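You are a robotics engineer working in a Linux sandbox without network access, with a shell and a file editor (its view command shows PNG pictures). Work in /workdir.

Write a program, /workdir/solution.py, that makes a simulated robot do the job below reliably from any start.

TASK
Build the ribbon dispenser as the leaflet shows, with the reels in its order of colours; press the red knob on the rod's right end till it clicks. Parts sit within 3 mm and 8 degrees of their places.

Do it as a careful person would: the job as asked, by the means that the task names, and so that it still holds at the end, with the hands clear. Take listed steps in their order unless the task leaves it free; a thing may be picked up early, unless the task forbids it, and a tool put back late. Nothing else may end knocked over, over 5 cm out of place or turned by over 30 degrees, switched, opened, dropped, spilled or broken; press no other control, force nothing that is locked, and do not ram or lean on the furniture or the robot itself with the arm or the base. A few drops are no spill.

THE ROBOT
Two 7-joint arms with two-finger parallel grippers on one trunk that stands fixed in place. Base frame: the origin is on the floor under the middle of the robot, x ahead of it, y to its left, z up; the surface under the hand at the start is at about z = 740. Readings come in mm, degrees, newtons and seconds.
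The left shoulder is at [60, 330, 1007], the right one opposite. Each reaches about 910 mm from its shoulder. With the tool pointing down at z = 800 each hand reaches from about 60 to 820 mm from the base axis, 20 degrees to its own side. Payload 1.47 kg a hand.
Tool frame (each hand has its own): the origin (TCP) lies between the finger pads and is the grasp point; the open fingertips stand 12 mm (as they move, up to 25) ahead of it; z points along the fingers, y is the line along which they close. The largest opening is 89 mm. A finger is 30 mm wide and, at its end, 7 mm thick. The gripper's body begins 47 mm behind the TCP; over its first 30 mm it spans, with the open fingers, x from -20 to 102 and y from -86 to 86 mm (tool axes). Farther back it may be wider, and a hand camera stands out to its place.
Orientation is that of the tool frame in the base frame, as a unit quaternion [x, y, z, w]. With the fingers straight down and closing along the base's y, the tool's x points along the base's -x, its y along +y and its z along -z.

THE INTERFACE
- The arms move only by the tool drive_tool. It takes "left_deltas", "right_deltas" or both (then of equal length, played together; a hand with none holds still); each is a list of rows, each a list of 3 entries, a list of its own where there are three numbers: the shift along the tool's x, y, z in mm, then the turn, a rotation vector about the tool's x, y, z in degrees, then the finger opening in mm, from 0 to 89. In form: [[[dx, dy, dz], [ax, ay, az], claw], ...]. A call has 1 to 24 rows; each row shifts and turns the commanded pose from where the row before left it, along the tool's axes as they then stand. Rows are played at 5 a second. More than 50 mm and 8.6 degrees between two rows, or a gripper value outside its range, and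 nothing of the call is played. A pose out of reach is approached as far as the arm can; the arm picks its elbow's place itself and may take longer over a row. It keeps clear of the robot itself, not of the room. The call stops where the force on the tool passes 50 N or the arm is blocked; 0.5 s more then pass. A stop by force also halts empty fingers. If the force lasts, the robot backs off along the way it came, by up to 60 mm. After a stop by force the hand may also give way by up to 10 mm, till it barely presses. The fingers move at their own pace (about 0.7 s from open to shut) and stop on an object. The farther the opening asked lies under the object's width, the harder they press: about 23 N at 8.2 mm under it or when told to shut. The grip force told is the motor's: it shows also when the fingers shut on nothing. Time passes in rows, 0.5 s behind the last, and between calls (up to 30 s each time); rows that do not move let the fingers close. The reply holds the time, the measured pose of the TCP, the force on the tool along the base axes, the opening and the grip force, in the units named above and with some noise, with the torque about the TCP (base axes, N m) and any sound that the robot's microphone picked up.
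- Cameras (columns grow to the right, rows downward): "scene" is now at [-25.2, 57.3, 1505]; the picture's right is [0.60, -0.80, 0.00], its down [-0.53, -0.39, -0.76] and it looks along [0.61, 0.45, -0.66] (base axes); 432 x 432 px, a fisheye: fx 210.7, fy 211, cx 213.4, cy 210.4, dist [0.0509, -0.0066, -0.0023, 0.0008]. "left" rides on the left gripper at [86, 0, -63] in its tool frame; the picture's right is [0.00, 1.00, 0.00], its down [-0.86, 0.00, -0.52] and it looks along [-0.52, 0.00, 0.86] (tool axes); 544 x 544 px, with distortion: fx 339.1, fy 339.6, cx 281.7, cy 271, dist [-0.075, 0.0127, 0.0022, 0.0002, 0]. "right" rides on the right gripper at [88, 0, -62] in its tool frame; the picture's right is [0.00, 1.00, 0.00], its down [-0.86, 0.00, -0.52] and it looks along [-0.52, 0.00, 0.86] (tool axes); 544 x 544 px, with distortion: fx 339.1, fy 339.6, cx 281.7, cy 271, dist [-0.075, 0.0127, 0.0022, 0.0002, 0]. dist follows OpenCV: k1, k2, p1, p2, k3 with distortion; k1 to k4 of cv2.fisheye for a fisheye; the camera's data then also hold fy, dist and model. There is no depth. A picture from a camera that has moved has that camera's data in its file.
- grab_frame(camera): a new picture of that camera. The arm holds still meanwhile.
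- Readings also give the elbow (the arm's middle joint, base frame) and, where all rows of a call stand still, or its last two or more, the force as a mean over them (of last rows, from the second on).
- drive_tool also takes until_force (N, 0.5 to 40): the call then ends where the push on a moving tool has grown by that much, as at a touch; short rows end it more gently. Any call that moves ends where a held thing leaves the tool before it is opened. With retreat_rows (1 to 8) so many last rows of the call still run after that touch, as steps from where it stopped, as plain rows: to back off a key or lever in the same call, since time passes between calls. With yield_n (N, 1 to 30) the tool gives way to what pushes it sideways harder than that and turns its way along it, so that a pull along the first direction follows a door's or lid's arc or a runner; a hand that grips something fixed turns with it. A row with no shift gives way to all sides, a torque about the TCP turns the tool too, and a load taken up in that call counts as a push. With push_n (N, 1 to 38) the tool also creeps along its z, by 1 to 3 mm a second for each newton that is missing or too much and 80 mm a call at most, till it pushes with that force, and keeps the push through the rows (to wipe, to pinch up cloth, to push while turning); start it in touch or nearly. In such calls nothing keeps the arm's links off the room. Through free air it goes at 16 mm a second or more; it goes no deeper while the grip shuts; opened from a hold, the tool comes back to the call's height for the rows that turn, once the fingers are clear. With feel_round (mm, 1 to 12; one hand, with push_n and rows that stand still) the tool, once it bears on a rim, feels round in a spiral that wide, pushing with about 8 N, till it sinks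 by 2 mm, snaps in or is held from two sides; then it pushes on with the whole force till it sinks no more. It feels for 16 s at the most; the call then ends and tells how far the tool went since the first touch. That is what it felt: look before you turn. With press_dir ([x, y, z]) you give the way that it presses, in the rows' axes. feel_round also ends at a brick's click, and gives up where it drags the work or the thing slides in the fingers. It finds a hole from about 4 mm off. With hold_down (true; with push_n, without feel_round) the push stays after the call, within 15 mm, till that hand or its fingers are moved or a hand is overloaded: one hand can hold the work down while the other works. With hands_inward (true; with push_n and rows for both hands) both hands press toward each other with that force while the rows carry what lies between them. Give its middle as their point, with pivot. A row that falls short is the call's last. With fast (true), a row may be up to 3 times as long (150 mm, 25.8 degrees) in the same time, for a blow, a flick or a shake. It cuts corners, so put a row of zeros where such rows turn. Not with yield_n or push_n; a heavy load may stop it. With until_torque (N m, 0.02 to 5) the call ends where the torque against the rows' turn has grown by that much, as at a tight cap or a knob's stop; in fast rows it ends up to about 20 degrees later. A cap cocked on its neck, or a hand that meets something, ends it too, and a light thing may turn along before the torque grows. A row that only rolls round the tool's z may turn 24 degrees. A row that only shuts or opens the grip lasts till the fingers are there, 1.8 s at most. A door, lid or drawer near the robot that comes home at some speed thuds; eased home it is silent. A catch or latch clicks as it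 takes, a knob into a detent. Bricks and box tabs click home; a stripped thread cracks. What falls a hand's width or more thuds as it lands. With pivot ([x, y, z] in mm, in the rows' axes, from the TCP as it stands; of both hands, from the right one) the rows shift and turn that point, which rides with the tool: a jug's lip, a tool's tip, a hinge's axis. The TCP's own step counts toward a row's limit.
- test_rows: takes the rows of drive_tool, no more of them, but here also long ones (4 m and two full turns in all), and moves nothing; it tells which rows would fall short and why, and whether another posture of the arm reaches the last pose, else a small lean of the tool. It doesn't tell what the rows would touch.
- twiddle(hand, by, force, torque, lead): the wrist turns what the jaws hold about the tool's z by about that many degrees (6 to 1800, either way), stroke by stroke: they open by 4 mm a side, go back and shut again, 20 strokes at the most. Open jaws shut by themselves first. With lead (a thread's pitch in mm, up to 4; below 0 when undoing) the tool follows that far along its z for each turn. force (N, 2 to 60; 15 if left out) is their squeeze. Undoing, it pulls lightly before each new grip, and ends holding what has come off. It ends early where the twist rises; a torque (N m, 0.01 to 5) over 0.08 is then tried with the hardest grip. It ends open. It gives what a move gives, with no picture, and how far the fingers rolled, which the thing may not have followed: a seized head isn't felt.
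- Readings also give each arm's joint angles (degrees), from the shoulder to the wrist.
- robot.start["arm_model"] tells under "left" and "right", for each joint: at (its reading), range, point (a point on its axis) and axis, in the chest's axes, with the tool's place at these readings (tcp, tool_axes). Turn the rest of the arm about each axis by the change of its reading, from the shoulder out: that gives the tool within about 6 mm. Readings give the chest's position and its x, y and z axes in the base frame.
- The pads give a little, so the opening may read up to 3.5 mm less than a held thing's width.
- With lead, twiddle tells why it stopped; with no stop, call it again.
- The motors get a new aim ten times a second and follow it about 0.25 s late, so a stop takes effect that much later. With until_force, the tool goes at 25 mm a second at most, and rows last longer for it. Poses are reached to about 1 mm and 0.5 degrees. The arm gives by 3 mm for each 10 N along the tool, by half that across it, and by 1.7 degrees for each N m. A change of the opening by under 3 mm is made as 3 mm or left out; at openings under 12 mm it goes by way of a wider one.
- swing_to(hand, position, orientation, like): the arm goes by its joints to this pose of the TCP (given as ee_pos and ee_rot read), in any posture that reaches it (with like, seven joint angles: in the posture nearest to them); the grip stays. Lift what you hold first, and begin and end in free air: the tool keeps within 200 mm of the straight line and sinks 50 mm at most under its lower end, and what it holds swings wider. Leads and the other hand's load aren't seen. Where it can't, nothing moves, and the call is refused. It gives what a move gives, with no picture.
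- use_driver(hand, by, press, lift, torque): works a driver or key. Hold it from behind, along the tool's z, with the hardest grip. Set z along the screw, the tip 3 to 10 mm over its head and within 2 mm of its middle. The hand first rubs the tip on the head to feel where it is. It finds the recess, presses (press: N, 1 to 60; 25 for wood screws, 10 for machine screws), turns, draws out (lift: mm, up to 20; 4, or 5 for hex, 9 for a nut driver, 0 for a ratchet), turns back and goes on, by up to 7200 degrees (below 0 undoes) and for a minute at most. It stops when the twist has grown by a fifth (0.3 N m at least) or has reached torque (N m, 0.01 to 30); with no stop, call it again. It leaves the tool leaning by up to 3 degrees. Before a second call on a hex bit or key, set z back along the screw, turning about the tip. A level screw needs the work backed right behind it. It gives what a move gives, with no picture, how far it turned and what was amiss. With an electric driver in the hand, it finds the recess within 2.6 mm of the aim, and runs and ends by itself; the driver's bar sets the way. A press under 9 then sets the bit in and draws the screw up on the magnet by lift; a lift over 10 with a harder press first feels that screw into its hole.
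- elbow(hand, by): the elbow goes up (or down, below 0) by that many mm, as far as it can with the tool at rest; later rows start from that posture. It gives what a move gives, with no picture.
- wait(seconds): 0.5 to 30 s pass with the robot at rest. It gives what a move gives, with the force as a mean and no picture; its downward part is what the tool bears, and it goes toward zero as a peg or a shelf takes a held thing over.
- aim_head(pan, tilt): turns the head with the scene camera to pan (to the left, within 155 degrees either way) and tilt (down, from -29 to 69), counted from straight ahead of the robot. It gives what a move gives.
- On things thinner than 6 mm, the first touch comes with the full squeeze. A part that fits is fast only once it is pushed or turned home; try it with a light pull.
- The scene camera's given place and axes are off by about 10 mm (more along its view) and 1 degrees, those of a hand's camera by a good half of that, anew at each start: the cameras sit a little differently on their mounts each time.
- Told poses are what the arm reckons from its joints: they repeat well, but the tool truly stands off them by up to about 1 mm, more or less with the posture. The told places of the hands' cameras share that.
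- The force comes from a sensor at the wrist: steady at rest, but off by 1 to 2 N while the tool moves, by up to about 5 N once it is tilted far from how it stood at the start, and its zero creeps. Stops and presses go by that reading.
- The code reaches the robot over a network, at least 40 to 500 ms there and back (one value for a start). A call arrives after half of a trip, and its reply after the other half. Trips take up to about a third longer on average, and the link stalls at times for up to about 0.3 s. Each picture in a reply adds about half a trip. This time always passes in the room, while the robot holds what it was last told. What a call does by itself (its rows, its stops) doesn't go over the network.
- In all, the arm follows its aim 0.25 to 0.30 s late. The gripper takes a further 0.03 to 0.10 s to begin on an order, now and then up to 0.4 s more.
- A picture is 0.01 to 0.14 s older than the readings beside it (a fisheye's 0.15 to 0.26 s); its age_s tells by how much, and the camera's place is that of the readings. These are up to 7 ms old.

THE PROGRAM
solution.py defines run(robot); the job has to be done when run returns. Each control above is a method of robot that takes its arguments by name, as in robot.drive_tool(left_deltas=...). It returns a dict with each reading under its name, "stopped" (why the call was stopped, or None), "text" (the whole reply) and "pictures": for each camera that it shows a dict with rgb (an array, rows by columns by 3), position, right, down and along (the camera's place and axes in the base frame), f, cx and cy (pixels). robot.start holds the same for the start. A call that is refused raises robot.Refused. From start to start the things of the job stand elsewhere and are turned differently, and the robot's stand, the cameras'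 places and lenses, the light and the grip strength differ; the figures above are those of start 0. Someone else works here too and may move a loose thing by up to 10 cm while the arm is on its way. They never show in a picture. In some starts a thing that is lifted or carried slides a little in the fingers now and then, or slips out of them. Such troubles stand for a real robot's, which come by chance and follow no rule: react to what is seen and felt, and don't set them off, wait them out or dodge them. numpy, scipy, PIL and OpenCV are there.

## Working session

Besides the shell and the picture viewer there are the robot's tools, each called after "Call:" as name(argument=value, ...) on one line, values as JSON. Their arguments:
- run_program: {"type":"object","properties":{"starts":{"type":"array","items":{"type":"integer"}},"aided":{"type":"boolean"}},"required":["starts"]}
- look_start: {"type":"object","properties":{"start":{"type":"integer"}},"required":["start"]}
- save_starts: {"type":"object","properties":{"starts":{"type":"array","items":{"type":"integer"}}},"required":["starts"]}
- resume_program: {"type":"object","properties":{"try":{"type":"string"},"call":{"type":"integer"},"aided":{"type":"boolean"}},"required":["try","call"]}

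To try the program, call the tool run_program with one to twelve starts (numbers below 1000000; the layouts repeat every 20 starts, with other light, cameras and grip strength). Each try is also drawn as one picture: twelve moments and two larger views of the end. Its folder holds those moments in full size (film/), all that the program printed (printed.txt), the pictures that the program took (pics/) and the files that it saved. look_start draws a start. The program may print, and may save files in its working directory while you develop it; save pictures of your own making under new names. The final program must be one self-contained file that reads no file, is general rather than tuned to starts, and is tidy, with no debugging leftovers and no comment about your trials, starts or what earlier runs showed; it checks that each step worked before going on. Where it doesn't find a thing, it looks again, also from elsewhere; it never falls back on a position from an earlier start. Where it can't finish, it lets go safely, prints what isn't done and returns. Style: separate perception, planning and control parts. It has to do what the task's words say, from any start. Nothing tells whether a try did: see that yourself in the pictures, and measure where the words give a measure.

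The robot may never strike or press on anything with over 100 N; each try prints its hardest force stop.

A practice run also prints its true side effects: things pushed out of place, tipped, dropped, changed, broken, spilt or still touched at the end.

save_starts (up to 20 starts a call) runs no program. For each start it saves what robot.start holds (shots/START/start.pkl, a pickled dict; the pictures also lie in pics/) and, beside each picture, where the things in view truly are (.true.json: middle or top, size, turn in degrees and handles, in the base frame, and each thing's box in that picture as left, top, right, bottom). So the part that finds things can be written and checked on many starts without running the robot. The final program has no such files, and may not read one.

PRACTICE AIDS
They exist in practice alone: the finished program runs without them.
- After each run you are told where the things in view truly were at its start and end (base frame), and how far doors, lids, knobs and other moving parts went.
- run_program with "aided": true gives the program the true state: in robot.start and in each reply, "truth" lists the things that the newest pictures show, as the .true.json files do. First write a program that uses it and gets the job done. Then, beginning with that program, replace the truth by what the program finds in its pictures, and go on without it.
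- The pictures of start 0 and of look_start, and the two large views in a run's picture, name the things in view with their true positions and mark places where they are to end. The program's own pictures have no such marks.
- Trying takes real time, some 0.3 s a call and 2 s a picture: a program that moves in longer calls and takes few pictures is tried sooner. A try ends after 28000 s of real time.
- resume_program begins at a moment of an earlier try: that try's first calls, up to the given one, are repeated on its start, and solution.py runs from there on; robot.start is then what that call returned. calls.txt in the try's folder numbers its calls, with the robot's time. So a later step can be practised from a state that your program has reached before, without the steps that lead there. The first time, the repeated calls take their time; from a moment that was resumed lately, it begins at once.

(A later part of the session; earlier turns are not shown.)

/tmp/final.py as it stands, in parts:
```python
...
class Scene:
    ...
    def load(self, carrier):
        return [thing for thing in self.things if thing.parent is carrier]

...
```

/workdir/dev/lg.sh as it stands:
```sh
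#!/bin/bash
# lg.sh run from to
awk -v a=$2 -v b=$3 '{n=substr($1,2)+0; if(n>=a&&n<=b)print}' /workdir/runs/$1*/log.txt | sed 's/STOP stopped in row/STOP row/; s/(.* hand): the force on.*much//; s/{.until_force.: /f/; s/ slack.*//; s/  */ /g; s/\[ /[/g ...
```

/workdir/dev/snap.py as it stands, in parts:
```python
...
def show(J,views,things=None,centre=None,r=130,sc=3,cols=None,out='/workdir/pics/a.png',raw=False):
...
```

```bash
cd /workdir; grep -c DROP runs/027_*/log.txt | tr '\n' ' '; echo; grep -h DROP runs/027_*/log.txt | awk '{print $4}' | sort | uniq -c; for s in 78 81 86; do r=runs/027_start$s; echo "## $r"; grep -E "DROP|SLIP|seek|rescue|swung|SWING|== (hand_on|search|drag|set_down|recover)|short|STOP [^ds]|sees.*False|gauge.*False|follow.*False" $r/log.txt | cut -c1-170 | tail -32; done
```

```text
runs/027_start76/log.txt:5 runs/027_start77/log.txt:3 runs/027_start78/log.txt:2 runs/027_start79/log.txt:3 runs/027_start80/log.txt:3 runs/027_start81/log.txt:4 runs/027_start82/log.txt:3 runs/027_start83/log.txt:7 runs/027_start84/log.txt:3 runs/027_start85/log.txt:4 runs/027_start86/log.txt:1 runs/027_start87/log.txt:4 
      2 bar
      8 cheek
     12 divider
      2 knob
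     13 reel
      5 rod
## runs/027_start78
[90 187]   l 15 {'push_n': 4} p [ 399.7 -102.5  764.6] e [ -0.9  -0.3 -16.9   0.    0.    0.2] F [-0.8 -0.1  1.4] w 0.0 STOP the pose is out of reach
[91 189] == recover cheek real 356 cpu 66
[106 209] seek [95, 98, 103, 106] cheek teal True [431.  -56.3 754.2] x [ 0.03 -0.38  0.93] z [ 0.98 -0.19 -0.11] agree 0.54 truth [430. -56. 755.]
[106 209] grasp left cheek rescue cost 45.0 tilt 6 w 54 68 hold [ 23.   4.  27. -58.  85. -85.]
[106 209] == drag cheek real 409 cpu 84
[110 244]   l 15 {'push_n': 4} p [ 414.4 -107.5  764.3] e [ -0.4   0.3 -17.3  -0.    0.   -0. ] F [-1.4  2.7  5.6] w 0.0 STOP the pose is out of reach
[111 245] == recover cheek real 453 cpu 88
[126 266] seek [115, 118, 123, 126] cheek teal True [430.5 -55.8 754.2] x [ 0.03 -0.38  0.92] z [ 0.97 -0.19 -0.11] agree 0.54 truth [430. -56. 755.]
[126 266] grasp left cheek rescue cost 46.6 tilt 6 w 54 60 hold [23.  4. 27. 78. 53. 53.]
[126 266] grasp left cheek rescue cost 46.6 tilt 6 w 54 60 hold [23.  4. 27. 78. 53. 53.]
[139 314] == hand_on cheek real 562 cpu 115
[139 314] == recover cheek real 562 cpu 115
[139 314] == set_down real 562 cpu 115
[161 355] seek [149, 152, 157, 161] cheek teal True [339.7 202.7 742.4] x [-0.01 -0.    1.  ] z [ 0.98 -0.2   0.01] agree 0.81 truth [340. 203. 743.]
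[161 355] grasp left cheek rescue cost 7.4 tilt 1 w 18.7 32.7 hold [ 24. -42.  20.  69.  69.  69.]
[161 355] grasp left cheek rescue cost 7.4 tilt 1 w 18.7 32.7 hold [ 24. -42.  20.  69.  69.  69.]
[176 390] == hand_on cheek real 695 cpu 131
[187 403] swung [0. 0. 0. 0. 0. 0.]
[255 509] DROP divider
[255 515] SLIPPED right [524.  29. 853.] dev drop
[255 515] == recover divider real 982 cpu 141
[255 515] == set_down real 982 cpu 141
[272 546] seek [262, 265, 269, 272] divider None True [462.8 -22.7 759.9] x [-0.75  0.05 -0.66] z [-0.66  0.02  0.75] agree 0.50 truth [463. -22. 761.]
[272 546] == drag divider real 1083 cpu 177
[277 592]   l 20 {'push_n': 4} p [433.8 -79.1 777.7] e [ -0.5   0.2 -21.5  -0.    0.   -0. ] F [-0.8  0.3  0.3] w 0.0 STOP the pose is out of reach
[278 594] == recover divider real 1152 cpu 183
[292 613] seek [282, 285, 289, 292] divider None False [624.9 -85.2 752.6] x [ 0.61 -0.04  0.8 ] z [ 0.16 -0.97 -0.17] agree 0.41 truth
[322 645] seek [282, 285, 289, 292, 295, 298, 301, 304, 307, 310, 313, 316, 319, 322] divider None False [617.4 -93.9 765.7] x [-0.79 -0.   -0.61] z [-0.46 -0.66  0.6 ] a
[336 678] seek [326, 329, 333, 336] divider None False [630.4  66.8 761.6] x [-1.    0.02 -0.02] z [-0.02 -1.    0.03] agree 0.21 truth
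[350 706] seek [340, 343, 347, 350] divider None False [640.3  51.7 767. ] x [-0.81 -0.24 -0.54] z [-0.06 -0.87  0.49] agree 0.58 truth
[380 742] seek [340, 343, 347, 350, 353, 356, 359, 362, 365, 368, 371, 374, 377, 380] divider None False [624.4 -83.6 762.5] x [-0.89 -0.01 -0.45] z [ 0.13  0.95 -0.27] a
[395 777] seek [384, 387, 391, 395] divider None False [ 634.2 -215.2  769.5] x [1.   0.01 0.04] z [-0.04 -0.18  0.98] agree 0.26 truth
## runs/027_start81
[299 520] == hand_on reel real 1097 cpu 82
[309 535] swung [ 2.6  0.   2.  -0.  -2.  -0. ]
[464 834] DROP rod
[501 894] SLIPPED left [522. 161. 818.] stopped in row 4 (left hand): the force on the tool changed by as much as was asked; the commanded pose now lies on the row's line
[501 894] == recover rod real 1854 cpu 152
[501 894] == set_down real 1854 cpu 152
[518 928] seek [507, 510, 515, 518] rod None False [746.2  19.1 810.7] x [0.88 0.06 0.48] z [-0.48 -0.03  0.88] agree 0.20 truth
[548 967] seek [507, 510, 515, 518, 521, 524, 527, 530, 533, 536, 539, 542, 545, 548] rod None True [551.8  71.5 783.2] x [ 0.31 -0.95 -0.  ] z [ 0. -0.  1.] agree 0.51 t
[564 1007] seek [552, 555, 560, 564] rod None False [730.   24.  830.7] x [0.72 0.11 0.68] z [-0.67 -0.1   0.73] agree 0.25 truth
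[579 1044] seek [568, 571, 576, 579] rod None True [ 668.9 -116.4  762.6] x [-0.02  1.    0.1 ] z [ 0.  -0.1  1. ] agree 0.31 truth
[588 1066] grasp right rod rescue cost 38.4 tilt 45 w 8 14 hold [ 61.  17.  17.  11.  68. 163.]
[588 1066] grasp right rod rescue cost 38.4 tilt 45 w 8 14 hold [ 61.  17.  17.  11.  68. 163.]
[593 1104] sees [593] rod False [ 0.11 -0.81 -0.11  0.08  1.94  1.53] agree 0.15
[594 1106] grasp right rod rescue cost 29.9 tilt 45 w 8 14 hold [ 60.  17.  17. -45.   5.  -2.]
[607 1156] grasp right rod rescue cost 36.6 tilt 45 w 8 22 hold [ 66.  17.  17. -45.   5.  -2.]
[620 1195] grasp right rod rescue cost 17.8 tilt 57 w 8 22 hold [  67.   18.   18.   46.  -62. -149.]
[629 1234] sees [629] rod False [ 0.45 -0.92  0.95  0.    1.86  2.71] agree 0.03
[633 1240] grasp right rod rescue cost 46.9 tilt 45 w 8 22 hold [ 66.  17.  17. -45.   5.  -2.]
[646 1286] == recover rod real 2558 cpu 366
[663 1320] seek [651, 654, 660, 663] rod None True [674.6   2.2 762.8] x [-0.14  0.97 -0.21] z [-0.03  0.21  0.98] agree 0.41 truth
[672 1341] == drag rod real 2724 cpu 442
[676 1380]   r 20 {'push_n': 4} p [620.7 -24.7 793.3] e [ -0.3  -0.  -38.9   0.1   0.    0. ] F [ 0.1 -0.1 -0.7] w 0.0 STOP the pose is out of reach
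[677 1382] == recover rod real 2798 cpu 459
[692 1408] seek [681, 684, 689, 692] rod None True [675.2   0.9 764.6] x [-0.13  0.97 -0.22] z [-0.03  0.22  0.97] agree 0.32 truth
[701 1432] == drag rod real 2948 cpu 534
[705 1471]   r 20 {'push_n': 4} p [620.  -25.1 789.6] e [ -0.7  -0.4 -39.4   0.   -0.   -0. ] F [-0.2 -0.6 -0.3] w 0.0 STOP the pose is out of reach
[706 1473] == recover rod real 3014 cpu 550
[722 1500] seek [710, 713, 719, 722] rod None True [676.3   2.3 763.6] x [-0.14  0.97 -0.21] z [-0.03  0.21  0.98] agree 0.33 truth
[731 1523] == drag rod real 3162 cpu 624
[735 1562]   r 20 {'push_n': 4} p [622.2 -24.1 791.9] e [ -0.3  -0.1 -38.6   0.    0.   -0. ] F [ 0.  -0.6 -0.4] w 0.0 STOP the pose is out of reach
[736 1564] == recover rod real 3226 cpu 642
[752 1592] seek [740, 743, 748, 752] rod None True [677.1   1.5 765.6] x [-0.14  0.97 -0.21] z [-0.03  0.21  0.98] agree 0.32 truth
## runs/027_start86
[233 417] cannot left [ 779. -203.  982.] left hand would fall short: row 15, 16, 17, 18, 19 (row 15: the arm is stretched; short by 22.0 mm and 1.0 degrees; no clear pos
[234 417] cannot left [ 712. -230.  911.] left hand would fall short: row 15, 16, 17, 18, 19 (row 15: the arm is stretched; short by 14.0 mm and 0.0 degrees; no clear pos
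[235 417] cannot left [ 753. -209.  982.] left hand would fall short: row 15, 16, 17, 18, 19 (row 15: the arm is stretched; short by 35.0 mm and 1.0 degrees; no clear pos
[237 417] cannot left [ 641. -117.  992.] left hand would fall short: row 16 (row 16: the arm is stretched; short by 30.0 mm and 5.0 degrees; no clear posture reaches the
[238 417] cannot left [ 630. -150.  992.] left hand would fall short: row 15, 16 (row 15: the arm is stretched; short by 8.0 mm and 1.0 degrees; no clear posture reaches 
[239 417] cannot left [ 678. -135.  935.] left hand would fall short: row 15, 16 (row 15: the arm is stretched; short by 18.0 mm and 3.0 degrees; no clear posture reaches
[240 417] cannot left [ 628. -184.  992.] left hand would fall short: row 16, 17 (row 16: the arm is stretched; short by 37.0 mm and 4.0 degrees; no clear posture reaches
[241 417] cannot left [ 688. -161.  911.] left hand would fall short: row 16, 17 (row 16: the arm is stretched; short by 39.0 mm and 5.0 degrees; no clear posture reaches
[242 417] cannot left [ 669. -181.  935.] left hand would fall short: row 15, 16, 17 (row 15: the arm is stretched; short by 10.0 mm and 1.0 degrees; no clear posture rea
[243 417] cannot left [ 635. -218.  992.] left hand would fall short: row 16, 17, 18 (row 16: the arm is stretched; short by 35.0 mm and 3.0 degrees; no clear posture rea
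[244 417] cannot left [ 691. -198.  911.] left hand would fall short: row 16, 17, 18 (row 16: the arm is stretched; short by 40.0 mm and 3.0 degrees; no clear posture rea
[245 417] cannot left [ 674. -133. 1008.] left hand would fall short: row 14, 15, 16 (row 14: the arm is stretched; short by 35.0 mm and 6.0 degrees; no clear posture rea
[246 417] cannot left [ 684. -160.  973.] left hand would fall short: row 14, 15, 16, 17 (row 14: the arm is stretched; short by 12.0 mm and 1.0 degrees; no clear posture
[247 417] cannot left [ 664. -181. 1008.] left hand would fall short: row 14, 15, 16, 17 (row 14: the arm is stretched; short by 18.0 mm and 2.0 degrees; no clear posture
[248 417] cannot left [ 685. -225.  935.] left hand would fall short: row 15, 16, 17, 18 (row 15: the arm is stretched; short by 25.0 mm and 1.0 degrees; no clear posture
[249 417] cannot left [ 716. -153.  920.] left hand would fall short: row 14, 15, 16, 17 (row 14: the arm is stretched; short by 18.0 mm and 3.0 degrees; no clear posture
[250 417] cannot left [ 711. -178.  920.] left hand would fall short: row 15, 16, 17, 18 (row 15: the arm is stretched; short by 31.0 mm and 3.0 degrees; no clear posture
[251 417] cannot left [ 687. -200.  973.] left hand would fall short: row 15, 16, 17, 18 (row 15: the arm is stretched; short by 37.0 mm and 3.0 degrees; no clear posture
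[259 437] seek [236, 252, 256, 259] cheek teal False [ 788.8 -243.   784.1] x [-0.55 -0.78  0.31] z [ 0.8  -0.59 -0.07] agree 0.68 truth
[289 472] seek [236, 252, 256, 259, 262, 265, 268, 271, 274, 277, 280, 283, 286, 289] cheek teal False [500.7 386.7 752.5] x [ 0.07 -0.39  0.92] z [0.04 0.92 0.39] agree 
[297 498] route right short 0.944731029225764
[299 498] seek [293, 296, 298, 299] cheek teal True [490.8 355.5 766.5] x [ 0.03 -0.94 -0.33] z [-0.06 -0.33  0.94] agree 0.34 truth
[303 517] sees [303] cheek False [0. 0. 0. 0. 0. 0.] agree 0.14
[303 517] == recover cheek real 952 cpu 126
[317 542] seek [309, 312, 316, 317] cheek teal False [537.5 440.3 779. ] x [-0.99 -0.02 -0.15] z [ 0.03 -0.99 -0.11] agree 0.24 truth
[350 590] seek [309, 312, 316, 317, 321, 325, 328, 331, 334, 338, 341, 344, 347, 350] cheek teal False [480.8 399.8 743.4] x [-0.12 -0.03  0.99] z [0.99 0.05 0.12] agree 
[361 615] seek [355, 358, 360, 361] cheek teal False [495.1 360.  760.8] x [-0.03  0.98  0.18] z [ 0.59  0.16 -0.79] agree 0.37 truth
[370 632] cannot right [ 496.  358. 1024.] right hand would fall short: row 18, 19, 20 (row 18: the arm is stretched; short by 14.0 mm and 0.0 degrees; no clear posture r
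[372 632] seek [365, 368, 371, 372] cheek teal False [512.3 354.6 768.2] x [-0.    0.91  0.41] z [ 0.07 -0.41  0.91] agree 0.38 truth
[402 670] seek [365, 368, 371, 372, 375, 378, 381, 384, 387, 390, 393, 396, 399, 402] cheek teal False [501.6 387.1 751. ] x [ 0.07 -0.36  0.93] z [0.03 0.93 0.36] agree 
[412 697] cannot right [503. 371. 925.] right hand would fall short: row 20, 21 (row 20: the arm is stretched; short by 18.0 mm and 1.0 degrees; no clear posture reaches 
[414 697] seek [407, 410, 413, 414] cheek teal False [449.9 453.  781.6] x [1.   0.02 0.04] z [ 0.04  0.22 -0.97] agree 0.27 truth
```

```bash
cd /workdir && dev/lg.sh 027_start81 452 506 | cut -c1-190; echo; dev/lg.sh 027_start86 36 90 | grep -v "cannot" | cut -c1-170 | head -50
```

```text
[452 816] r 14 p [368.9 -420.2 979.4] e [-1.1 -0.2 -0.6 -0.1 0.1 -0. ] F [-0.1 -0.1 -0.5] w 88.7 
[454 823] l 25 p [393.8 194.9 839.5] e [0.5 0.1 0.5 -0.1 0.1 0.1] F [0.15 -0.36 -0.24] w 88.7 
[455 823] follow [455] rod holder True [387. 89.6 740. ] yaw -75.3 moved [0.8 -0.15 0.36] agree 0.72
[455 823] sees [455] rod True [-1.26 0.22 0. -0. -0.09 -0.32] agree 0.80
[456 826] l 5 f4.0} p [393.5 195.6 805.5] e [0.3 0.6 0.4 0. -0.1 -0.3] F [-0.2 -1. -0.1] w 36.0 
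[457 826] follow [457] rod holder True [386.4 89.8 740. ] yaw -75.7 moved [-0.35 -0.6 -0.48] agree 0.82
[457 826] sees [457] rod True [-1.31 0.45 -0.03 0. -0.05 0.08] agree 0.80
[458 828] l 5 f4.0} p [393.4 195. 771.3] e [0.4 -0. -0.6 0.1 -0.2 0.1] F [0.2 -0.6 0.1] w 36.0 
[459 828] follow [459] rod holder True [386.6 89.4 740. ] yaw -75.6 moved [0.45 0.16 0.12] agree 0.81
[459 828] sees [459] rod True [-1.74 0.51 0.13 0. -0.03 -0.04] agree 0.80
[460 830] l 2 f4.0} p [392.6 195.1 769.2] e [-0.6 0. 0.1 0.1 -0.2 0.1] F [0.2 -0.5 0. ] w 36.0 
[461 832] l 3 p [392.7 195. 769.4] e [-0.1 -0.1 0.2 -0.1 0.3 0. ] F [0.09 -0.58 0.25] w 21.6 
[462 834] l 10 p [393.5 195.2 777.3] e [0.8 0.2 -0. -0. 0.3 0. ] F [0.02 -0.29 -0.37] w 21.6 
[464 834] DROP rod
[464 839] l 10 p [393.4 194.7 790.8] e [0.1 -0.4 -0.5 -0. 0.1 0. ] F [0.06 -0.42 -0.44] w 20.3 STOP dev drop
[465 841] l 3 p [393.2 194.9 806.4] e [-0.2 0.1 -0.6 -0. 0. 0. ] F [0.1 -0.4 -0.5] w 20.0 
[467 847] l 15 p [460.4 340.4 806.4] e [-0.6 -0. -0.6 0.2 -0.1 -0.2] F [0.33 -0.39 -0.44] w 20.0 
[468 849] l 5 f4.0} p [460.6 340.3 788.8] e [-0.4 -0.1 -0.2 0.2 -0.1 -0.2] F [-0.1 -0.5 0. ] w 20.0 
[470 853] r 18 p [405.9 166.9 915.7] e [1. 0.3 -0.1 -0. 0. 0.2] F [-0.04 0.31 0.04] w 88.7 
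[472 853] follow [471, 472] board True [541.6 65.1 740. ] yaw -71.3 moved [-0.38 -0.09 0.23] agree 0.66
[472 853] gauge [471, 472] rod True [-1.03 0.18 -21.57 -0. -0.14 0.17] agree 0.49 0.78
[474 858] l 4 p [460.8 339.7 828.8] e [0.4 0.1 0. -0.2 0.2 0.4] F [-0.11 -0.05 -0.06] w 20.0 
[475 859] l 5 f4.0} p [459.6 339.5 810.9] e [-0.8 -0.1 0.1 0. -0.2 -0.2] F [0. -0.5 -0.4] w 20.0 
[477 861] r 3 p [405.8 166.5 915.8] e [1.3 -0.1 0. -0.1 0. 0. ] F [-0.06 -0.46 -0.19] w 88.7 
[479 861] follow [478, 479] board True [541.5 64.6 740. ] yaw -71.3 moved [0.57 -0.36 -0.01] agree 0.65
[479 861] gauge [478, 479] rod True [-0.88 0.13 -21.47 0. -0.26 0.13] agree 0.67 0.74
[480 864] l 2 f4.0} p [459.7 339.5 811.1] e [-0.1 0.1 0.1 -0.2 0.1 -0.1] F [0.2 -0.6 -0.1] w 20.0 
[481 865] l 2 f10} p [463.1 330.3 811. ] e [0.4 -0.6 0. -0.1 0. -0.1] F [0.1 0. -0.1] w 20.0 
[482 866] l 2 f10} p [463.1 331.4 810.8] e [0.4 0.5 -0.2 0.5 -0.3 -0.1] F [0.2 -0.3 -0.3] w 20.0 
[483 867] l 2 f10} p [462.2 331.1 811. ] e [-0.5 0.2 0. -0.1 0.1 0.4] F [0. -0.3 -0.7] w 20.0 
[484 868] l 2 f10} p [462.4 330.9 810.9] e [-0.3 -0. -0.1 -0.1 0.1 -0.1] F [-0.1 -0.3 -0.3] w 20.0 
[486 871] r 5 p [423.2 51.1 889.7] e [0. -0.2 -0.1 0.3 0.1 -0. ] F [-0.33 -0.54 -0.24] w 88.7 
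[488 871] follow [488] board True [542. 65. 740.] yaw -71.1 moved [0.06 0.75 0.2 ] agree 0.65
[489 874] l 4 f4.0} p [468.5 316.2 811.1] e [0.7 0.4 0.1 -0.1 -0.3 0. ] F [0.2 -0.3 -0.3] w 20.0 
[490 874] follow [490] board True [542.3 64.8 740. ] yaw -71.0 moved [0.26 0.23 0.04] agree 0.62
[491 877] l 7 f4.0} p [477.5 285.6 810.7] e [-0.3 -0.8 -0.3 -0.1 -0.3 -0.1] F [0.1 -0.4 -0.1] w 20.0 
[492 877] follow [492] board True [541.9 64.6 740. ] yaw -71.4 moved [0.11 -0.42 -0.35] agree 0.61
[493 881] l 7 f4.0} p [488.2 256.8 810.4] e [0.5 -0.2 -0.6 -0.1 0.2 0. ] F [0. -0.4 -0.3] w 20.0 
[494 881] follow [494] board True [541.7 64.6 740. ] yaw -71.6 moved [-0.05 -0.28 -0.17] agree 0.64
[495 884] l 7 f4.0} p [497.6 228. 811.1] e [-0.1 0.3 0.1 -0.1 0.2 -0.1] F [0.2 -0.2 -0.4] w 20.0 
[496 884] follow [496] board True [541.8 64.6 740. ] yaw -71.5 moved [0.03 0.11 0.04] agree 0.64
[497 887] l 7 f4.0} p [507.5 198.7 810.5] e [-0.1 0.4 -0.5 0.5 -0.1 -0.1] F [0. -0.5 0. ] w 20.0 
[498 887] follow [498] board True [541.7 64.4 740. ] yaw -71.5 moved [0.1 -0.12 -0.02] agree 0.65
[499 891] l 7 f4.0} p [517.5 169. 811.1] e [-0.1 0. 0.1 -0.2 -0.2 0.3] F [0.9 0.1 -0.3] w 20.0 
[500 891] follow [500] board True [541.6 64.4 740. ] yaw -71.5 moved [-0.03 -0.13 -0.01] agree 0.65
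[501 894] SLIPPED left [522. 161. 818.] stopped in row 4 as was asked; the commanded pose now lies on the row's line, as far along as the tool got
[501 894] == recover rod real 1854 cpu 152
[501 894] == set_down real 1854 cpu 152
[502 895] l 6 p [519.6 161.6 840. ] e [-0.6 0.4 -21. -0.4 -0.3 0.2] F [-0.1 -0.2 -0.3] w 0.0 STOP row 3 (left hand): the held thing left the tool; the comman
[503 899] r 14 p [369.6 -420.7 981.6] e [-0.4 -0.7 1.6 0.2 0. -0.1] F [0. 0. -0.3] w 88.7 
[506 908] l 31 p [562.9 22.5 920.7] e [-0.3 0.6 0.8 0.1 0.2 -0.1] F [-0.1 -0.59 -0.32] w 88.7 

[36 61] follow [36] board True [644.9 24.2 739.8] yaw -74.0 moved [-0.62 0.6 -0.03] agree 0.97
[36 61] sees [36] board True [-0.62 0.6 0. 0. 0. -0.03] agree 0.97
[37 64] l 8 f4.0} p [655.3 27.7 787.4] e [-0.1 0.5 -0.6 0. 0. 0.2] F [0. -0.4 0. ] w 58.1 
[38 64] follow [38] board True [644.8 23.7 739.8] yaw -73.9 moved [0.43 -0.22 0.03] agree 0.95
[38 64] sees [38] board True [0.43 -0.22 0. 0. -0. 0.03] agree 0.95
[39 66] l 2 f4.0} p [656. 26.9 781.9] e [0.7 0.1 0.7 -0.2 -0. -0.3] F [-0.1 -0.4 0.1] w 58.1 
[40 66] follow [40] board True [645.1 23.9 739.8] yaw -73.9 moved [-0.05 0.34 0.05] agree 0.91
[40 66] sees [40] board True [-0.05 0.34 0. 0. -0. 0.05] agree 0.91
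[41 68] l 2 f4.0} p [655.1 26.6 777.7] e [-0.6 -0.3 -0.5 -0.1 -0.1 0.2] F [-0.1 -0.3 0.3] w 58.1 
[42 70] l 3 p [655.6 26.8 778.4] e [0.3 0.1 0.6 0.3 0. -0. ] F [-0.19 -0.18 0.36] w 44.0 
[43 73] l 10 p [655.1 27. 786.3] e [-0.4 0.2 0.1 0.1 0. 0.2] F [-0.03 -0.39 -1.39] w 44.0 
[44 75] l 10 p [655. 26.9 800.1] e [-0.2 -0. -0.2 0. 0. 0. ] F [-0.1 -0.4 -1.54] w 44.0 
[46 77] l 4 p [625.7 24.6 797.4] e [0.3 -0.4 -0.8 -0.1 -0.1 -0.5] F [-0.24 -0.28 -1.56] w 44.0 
[47 80] l 7 f4} p [625.6 24.9 778. ] e [0.2 -0.1 3.8 -0.2 -0.2 -0. ] F [0.3 -0.6 -0.9] w 44.0 STOP row 7 
[48 82] l 3 p [625.5 25. 778. ] e [-0. 0.1 -0. -0. -0. 0. ] F [-0.12 -0.23 0.08] w 57.6 
[49 84] l 6 p [625.3 24.7 828. ] e [-0.1 -0.4 -0. -0. -0. 0. ] F [-0.1 -0.1 -0.1] w 57.6 
[51 86] l 4 p [626. 25.6 878.3] e [0.6 0.6 0.1 -0.2 -0.2 -0. ] F [0.07 -0.05 0.38] w 88.4 
[52 86] follow [52] board True [614.8 24. 739.8] yaw -81.9 moved [-0.52 0.44 0.13] agree 0.95
[52 86] == fetch cheek real 109 cpu 22
[52 86] grasp right cheek direct cost 1.7 tilt 0 w 6 24 hold [-0. 0. 47. 0. 0. -90.]
[52 86] grasp right cheek direct cost 1.7 tilt 0 w 6 24 hold [-0. 0. 47. 0. 0. -90.]
[54 90] r 13 p [478.6 -156.6 861.2] e [-0. 0.4 0.8 0.1 -0.1 -0. ] F [-0.04 -0.17 0.34] w 88.9 
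[55 90] follow [55] plate holder True [533.3 -170.9 739.8] yaw 165.1 moved [-0.09 -0.62 0.05] agree 0.81
[55 90] sees [55] cheek True [-0.27 -0.03 0.01 -0.07 -0.33 -0.1 ] agree 0.79
[56 93] r 5 f4.0} p [477.8 -157.2 828. ] e [-0.3 -1. -0.7 0.2 -0.1 0.1] F [-0.3 -0.2 0.4] w 23.5 
[57 93] follow [57] plate holder True [533. -171.5 739.8] yaw 165.0 moved [0.18 0.64 -0.04] agree 0.81
[57 93] sees [57] cheek True [-0.39 -0.06 0.02 -0.06 0.23 0.2 ] agree 0.76
[58 96] r 5 f4.0} p [478.4 -157.1 792.7] e [0.1 -0.2 -0.8 -0.2 0.1 -0.1] F [-0.2 -0.2 0.7] w 23.5 
[59 96] follow [59] plate holder True [533.2 -171. 739.8] yaw 165.1 moved [-0.11 -0.52 0.06] agree 0.82
[59 96] sees [59] cheek True [-0.39 -0.1 0.01 -0.04 0.22 0.02] agree 0.69
[60 98] r 2 f10} p [478.6 -155.7 790.8] e [0.1 0.9 0.3 -0.2 0. -0.1] F [0. -0.1 0.3] w 23.5 
[61 99] r 2 f10} p [478.9 -157.3 791.3] e [0.4 -0.7 0.8 0.1 -0.3 -0.1] F [0.3 -0.2 0.4] w 23.5 
[62 100] r 2 f10} p [478.2 -156.7 790.1] e [-0.3 -0.1 -0.4 0.1 -0.3 -0.2] F [-0.4 0. 0.6] w 23.5 
[63 101] r 2 f4.0} p [478.2 -156.2 790.3] e [-0.3 0.4 -0.2 -0.1 0.4 0.4] F [-0.2 0.1 0.5] w 23.5 
[64 103] r 3 p [478.3 -156.2 790.2] e [0. 0.1 -0.1 -0. 0.1 0.1] F [-0.15 -0.01 0.48] w 5.9 
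[65 106] r 10 p [478.8 -155.8 798.4] e [0.5 0.4 0.2 -0. 0. 0. ] F [-0.37 -0.1 0.18] w 5.9 
[67 106] DROP cheek
[67 111] r 10 p [478.5 -156.2 812.6] e [-0.1 -0.3 0.2 -0. 0. -0.1] F [-0.22 0.39 0.33] w 5.9 STOP dev drop
[68 112] r 3 p [478.7 -156.3 828.2] e [0.2 -0.2 -0.3 -0. 0. -0. ] F [-0.3 0. 0.2] w 5.9 
[69 116] l 14 p [369.6 419.9 980.8] e [-0.4 -0.1 1. -0.1 0.1 -0.1] F [-0.1 -0.2 0.1] w 88.4 
[71 121] SLIPPED right [637. -51. 855.] stopped in row 15 (right hand): the held thing left the tool; the commanded pose is now the measured one
[71 121] == recover cheek real 180 cpu 24
[71 121] == set_down real 180 cpu 24
[72 123] r 6 p [636.7 -50.9 905.1] e [0. 0.3 -0.2 -0.2 0.1 -0.1] F [-0.2 -0.1 0.2] w 0.0 
[73 127] r 13 p [369.2 -420.4 979.8] e [-0.8 -0.4 0. 0.3 0. -0.2] F [-0.2 -0.2 0.5] w 0.0 
[77 137] l 32 p [623.6 -70. 925.3] e [0.1 -0.3 0. -0.1 0.1 -0.1] F [-0.01 -0.76 0.23] w 88.4 
[80 141] l 15 p [573.7 -57.9 919.3] e [0. 0.2 -0.3 -0.3 -0.1 -0. ] F [0.1 -0.16 0.01] w 88.4 
[82 146] l 15 p [370.3 420.1 979.5] e [0.3 0.1 -0.3 0. 0.2 0.2] F [0. -0.2 0.1] w 88.4 
[84 150] r 17 p [633.7 -6.6 917.9] e [0.3 -0.4 -1.7 0.2 -0.4 0.2] F [-0.08 0.14 0.47] w 88.9 
[87 154] r 12 p [580.1 -30.1 919. ] e [0.7 -0.1 -0.6 -0.3 0.2 -0.2] F [-0.37 -0.1 0.47] w 88.9 
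```

```bash
cd /workdir && cat dev/snap.py; cat dev/t13.py | head -40; cat dev/t10.py | head -40
```

```text
exec(open('/workdir/dev/lib.py').read())
_z=open('/workdir/src/z_dev.py').read()
exec(_z[_z.index('def restore'):_z.index('class Rec')])
class Fake:
    def __init__(s,r): s.start=r
_cache={}
def snaps(run):
    d=glob.glob(f'/workdir/runs/{run}*/snaps.pkl')[0]
    if d not in _cache: _cache[d]=pickle.load(open(d,'rb'))
    return os.path.dirname(d),_cache[d]
def picfile(d,D,n):
    ns=[v['n'] for s in D['snaps'] for v in s['views']]
    fs=sorted((f for f in glob.glob(d+'/pics/*.png') if 'scene' not in f),key=lambda f:int(os.path.basename(f).split('_')[0]))
    return fs[len(fs)-len(ns)+ns.index(n)]
def load(run,*calls):
    """Job in the state of the last of these looks, with their views."""
    d,D=snaps(run); sn=[s for s in D['snaps'] if any(v['n'] in calls for v in s['views'])]
    st=sn[-1]['state']; J=Job(Fake(st['reading'])); restore(J,st); views=[]; made={}
    for s in sn:
        for v in s['views']:
            if v['n'] not in calls: continue
            rgb=np.array(Image.open(picfile(d,D,v['n'])).convert('RGB'))
            tools={h:made.setdefault((h,c[0].tobytes()),[Link(c[0]),Link(np.eye(4),TOOL_SLACK)]) for h,c in v['tools'].items()}
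            w=View(dict(v['pic'],rgb=rgb),v['hand'],J.scene.mounts[v['hand']],J.scene.lenses[v['hand']],tools,v['openings']); w.n=v['n']; views.append(w); J.latest[w.hand]=w
    J.truth=sn[-1]['truth']
    return J,views
def show(J,views,things=None,centre=None,r=130,sc=3,cols=None,out='/workdir/pics/a.png',raw=False):
    S=J.scene; tr=traces_of(views,things or S.things,S.things); ims=[]
    for v in views:
        for t in ([[],tr] if raw else [tr]):
            im=draw(v,t,sc,rot=False)
            if centre is not None:
                c=np.clip(v.project(np.array([centre]))[0],r,544-r).astype(int); im=im[(c[1]-r)*sc:(c[1]+r)*sc,(c[0]-r)*sc:(c[0]+r)*sc]
            ims.append(im[::-1,::-1])
    tile(ims,cols or min(len(ims),2),out)
exec(open('/workdir/dev/snap.py').read())
def first(J,run):
    d,D=snaps(run); ns=[v['n'] for s in D['snaps'][:10] for v in s['views']]
    out=[]
    for s in D['snaps'][:10]:
        for v in s['views']:
            rgb=np.array(Image.open(picfile(d,D,v['n'])).convert('RGB'))
            tools={h:[Link(c[0]),Link(np.eye(4),TOOL_SLACK)] for h,c in v['tools'].items()}
            w=View(dict(v['pic'],rgb=rgb),v['hand'],J.scene.mounts[v['hand']],J.scene.lenses[v['hand']],tools,v['openings']); w.n=v['n']; out.append(w)
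    J.scene.first_views=out
def tryseek(run,calls,kind):
    J,views=load(run,*calls); first(J,run); S=J.scene
    part=[t for t in S.things if t.parent is S.table and t.kind==kind]
    if not part: print(run,'no part',[t.kind for t in S.things if t.parent is S.table]); return
    part=part[0]; spot=carry(part.pose(),part.shape.middle); t0=time.time()
    out=S.seek(views,part,spot,60); m=carry(part.pose(),part.shape.middle)
    print(run,calls,kind,out,m.round(1),'x',part.pose()[:3,0].round(2),'z',part.pose()[:3,2].round(2),'spot',spot.round(),'t%.0f'%(time.time()-t0),'truth',[(np.round(t['centre']),t.get('turn')) for t in J.truth or [] if kind in t['name'].split()[-1] and np.linalg.norm(np.array(t['centre'])-spot)<120],flush=True)
    return J,views,part
if __name__=='__main__' and sys.argv[0].endswith('t13.py'):
  cases=[('020_start42',(782,786,791,794),'knob'),('020_start47',(670,673,677,680),'knob'),('020_start49',(939,942,947,950),'knob'),('020_start51',(715,718,724,727),'knob'),('020_start45',(319,322,327,330),'divider')]
  for c in cases[int(sys.argv[1])::2]: tryseek(*c)
exec(open('/workdir/dev/snap.py').read())
def plan(J,part,place):
    P=J.planner; hands=HANDEDNESS[part.kind]; t0=time.time()
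    if part.parent.kind in SEATS: J.scene.reseat(part.parent)
    @functools.cache
    def handovers(taker): return P.handovers(taker, part, place) if taker in hands and part.kind != "knob" else []
    def grasp(hand, direct, bound=HOPELESS):
        return P.direct(hand, part, place, bound) if direct else P.rescue(hand, part, handovers(OTHER[hand]), bound)
    plans = sorted([(price, hand, True) for hand, price in hands.items()] + [(HANDING_ON + hands.get(OTHER[hand], 40) / 5, hand, False) for hand in HANDS])
    least=HOPELESS; best=None
    for price,h,g in plans:
        if price>=least: continue
        c,grip,way,hold=grasp(h,g,least-price)
        if grip: least=price+c; best=(h,g,c,grip,way,hold)
    if not best: return 'NONE t%.0f'%(time.time()-t0),None
    h,g,c,grip,way,hold=best; tool=part.pose()@way@hold
    gap=P.gaps(h,tool,hand_skin(grip.opening,grip.width),P.fixtures([part])).min()
    s='%s %s c%.0f w%.0f/%.0f tilt%.0f gap%.1f t%.0f'%(h,'direct' if g else 'rescue',c,grip.width,grip.opening,tilt(tool),gap,time.time()-t0)
    if not g and OTHER[h] in hands:
        keep=part.parent,part.link; w=J.arms.reading[h+'_gripper_width']; part.put(h,inverse(hold),LOOSE); J.arms.reading[h+'_gripper_width']=grip.width
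        s+=' meetings %d t%.0f'%(len(P.meetings(h,grip.release,part,handovers(OTHER[h]))),time.time()-t0); part.parent,part.link=keep; J.arms.reading[h+'_gripper_width']=w
    return s,best
def at(run,n):
    d,D=snaps(run); k=min(c for c in D['marks'] if D['marks'][c][0] in('fetch','leave') and c>=n-5); st=D['marks'][k][1]
    J=Job(Fake(st['reading'])); restore(J,st); return J
if __name__=='__main__' and sys.argv[0].endswith('t10.py'):
  for run,n,place in (('020_start41',215,SLOTS[2]),('020_start42',758,KNOB_PLACE),('020_start47',655,KNOB_PLACE),('019_start35',210,SLOTS[3]),('019_start39',112,SLOTS[0]),('019_start37',299,SLOTS[3]),('019_start40',817,BAR_PLACE),('019_start38',95,SLOTS[0]))[int(sys.argv[1])::2]:
    J=at(run,n); parts=[t for t in J.scene.things if t.parent is J.scene.table and t.kind in IN_SEAT]
    part=J.scene.the('knob') if place is KNOB_PLACE else parts[0]
    print(run,part.kind,part.pose()[:3,2].round(1),plan(J,part,place)[0],flush=True)
```

```bash
cd /workdir && export OMP_NUM_THREADS=1 && cat > /tmp/v.py <<'E'
exec(open('/workdir/dev/t13.py').read())
J,views=load('027_start78',282,285,289,292)
show(J,views,things=[t for t in J.scene.things if t.kind=='board'],centre=[464,-25,759],r=170,sc=2,cols=2)
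E
python3 /tmp/v.py; dev/lg.sh 027_start78 272 293 | cut -c1-150
```

```text
[272 546] follow [262, 265] board True [527.7 -0.7 739.8] yaw -87.7 moved [0.61 0.01 -0.05] agree 0.80
[272 546] seek [262, 265, 269, 272] divider None True [462.8 -22.7 759.9] x [-0.75 0.05 -0.66] z [-0.66 0.02 0.75] agree 0.50 truth [463. -22. 761.]
[272 546] == fetch divider real 1041 cpu 148
[272 546] grasp right divider direct cost 106.9 tilt 42 w 6 24 hold [-0. 0. 63. 0. 0. -90.]
[272 546] == drag divider real 1083 cpu 177
[273 580] r 13 p [368.8 -419.8 980.7] e [-1.2 0.2 0.9 -0.1 -0.1 0. ] F [-0.8 0.1 0.6] w 88.8 
[274 584] l 14 p [466.1 -23.6 825.9] e [-0.5 -0.6 -0.3 -0.1 0.2 -0. ] F [-0.27 -0.31 -0.12] w 0.0 
[276 587] l 11 f2.5} p [466.9 -23. 799.2] e [0.3 0. 13. -0.1 0.2 -0. ] F [-0.7 0. 0.3] w 0.0 STOP row 9 
[277 592] l 20 {'push_n': 4} p [433.8 -79.1 777.7] e [-0.5 0.2 -21.5 -0. 0. -0. ] F [-0.8 0.3 0.3] w 0.0 STOP the pose is out of reach
[278 594] l 5 p [434.3 -79.3 818.3] e [0.5 -0.2 0.6 0. -0. -0. ] F [-0.8 0.1 0.3] w 0.0 
[278 594] == recover divider real 1152 cpu 183
[279 595] r 2 p [369.8 -419.5 979.1] e [-0.2 0.5 -0.7 -0.1 -0.1 0. ] F [-1.1 -0.1 0.7] w 88.8 
[281 598] l 8 p [422.7 -127.5 920.6] e [-1. -0.5 1. 0.6 -0.1 0.4] F [-0.77 0. 0.4 ] w 88.8 
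[284 602] l 12 p [381.9 -85. 919.4] e [-0.3 0. -0.2 0.1 0.4 -0.3] F [-0.8 0.02 0.31] w 88.8 
[286 605] l 14 p [370.5 420.5 981.1] e [0.5 0.5 1.3 -0.1 -0.1 0.3] F [-1.1 0. 0.2] w 88.8 
[288 609] r 12 p [435.5 -31.2 920.1] e [0.2 -0.4 0.5 0.1 -0.1 -0. ] F [-0.94 0.37 0.61] w 88.8 
[291 613] r 12 p [384.8 -61.5 919.3] e [-0.2 0.2 -0.3 0.1 0.1 0. ] F [-1.28 -0.33 0.67] w 88.8 
[292 613] follow [289, 292] rod holder True [409.5 32.9 739.8] yaw -85.2 moved [-0.47 -0.65 -0.81] agree 0.52
[292 613] seek [282, 285, 289, 292] divider None False [624.9 -85.2 752.6] x [0.61 -0.04 0.8 ] z [0.16 -0.97 -0.17] agree 0.41 truth
```

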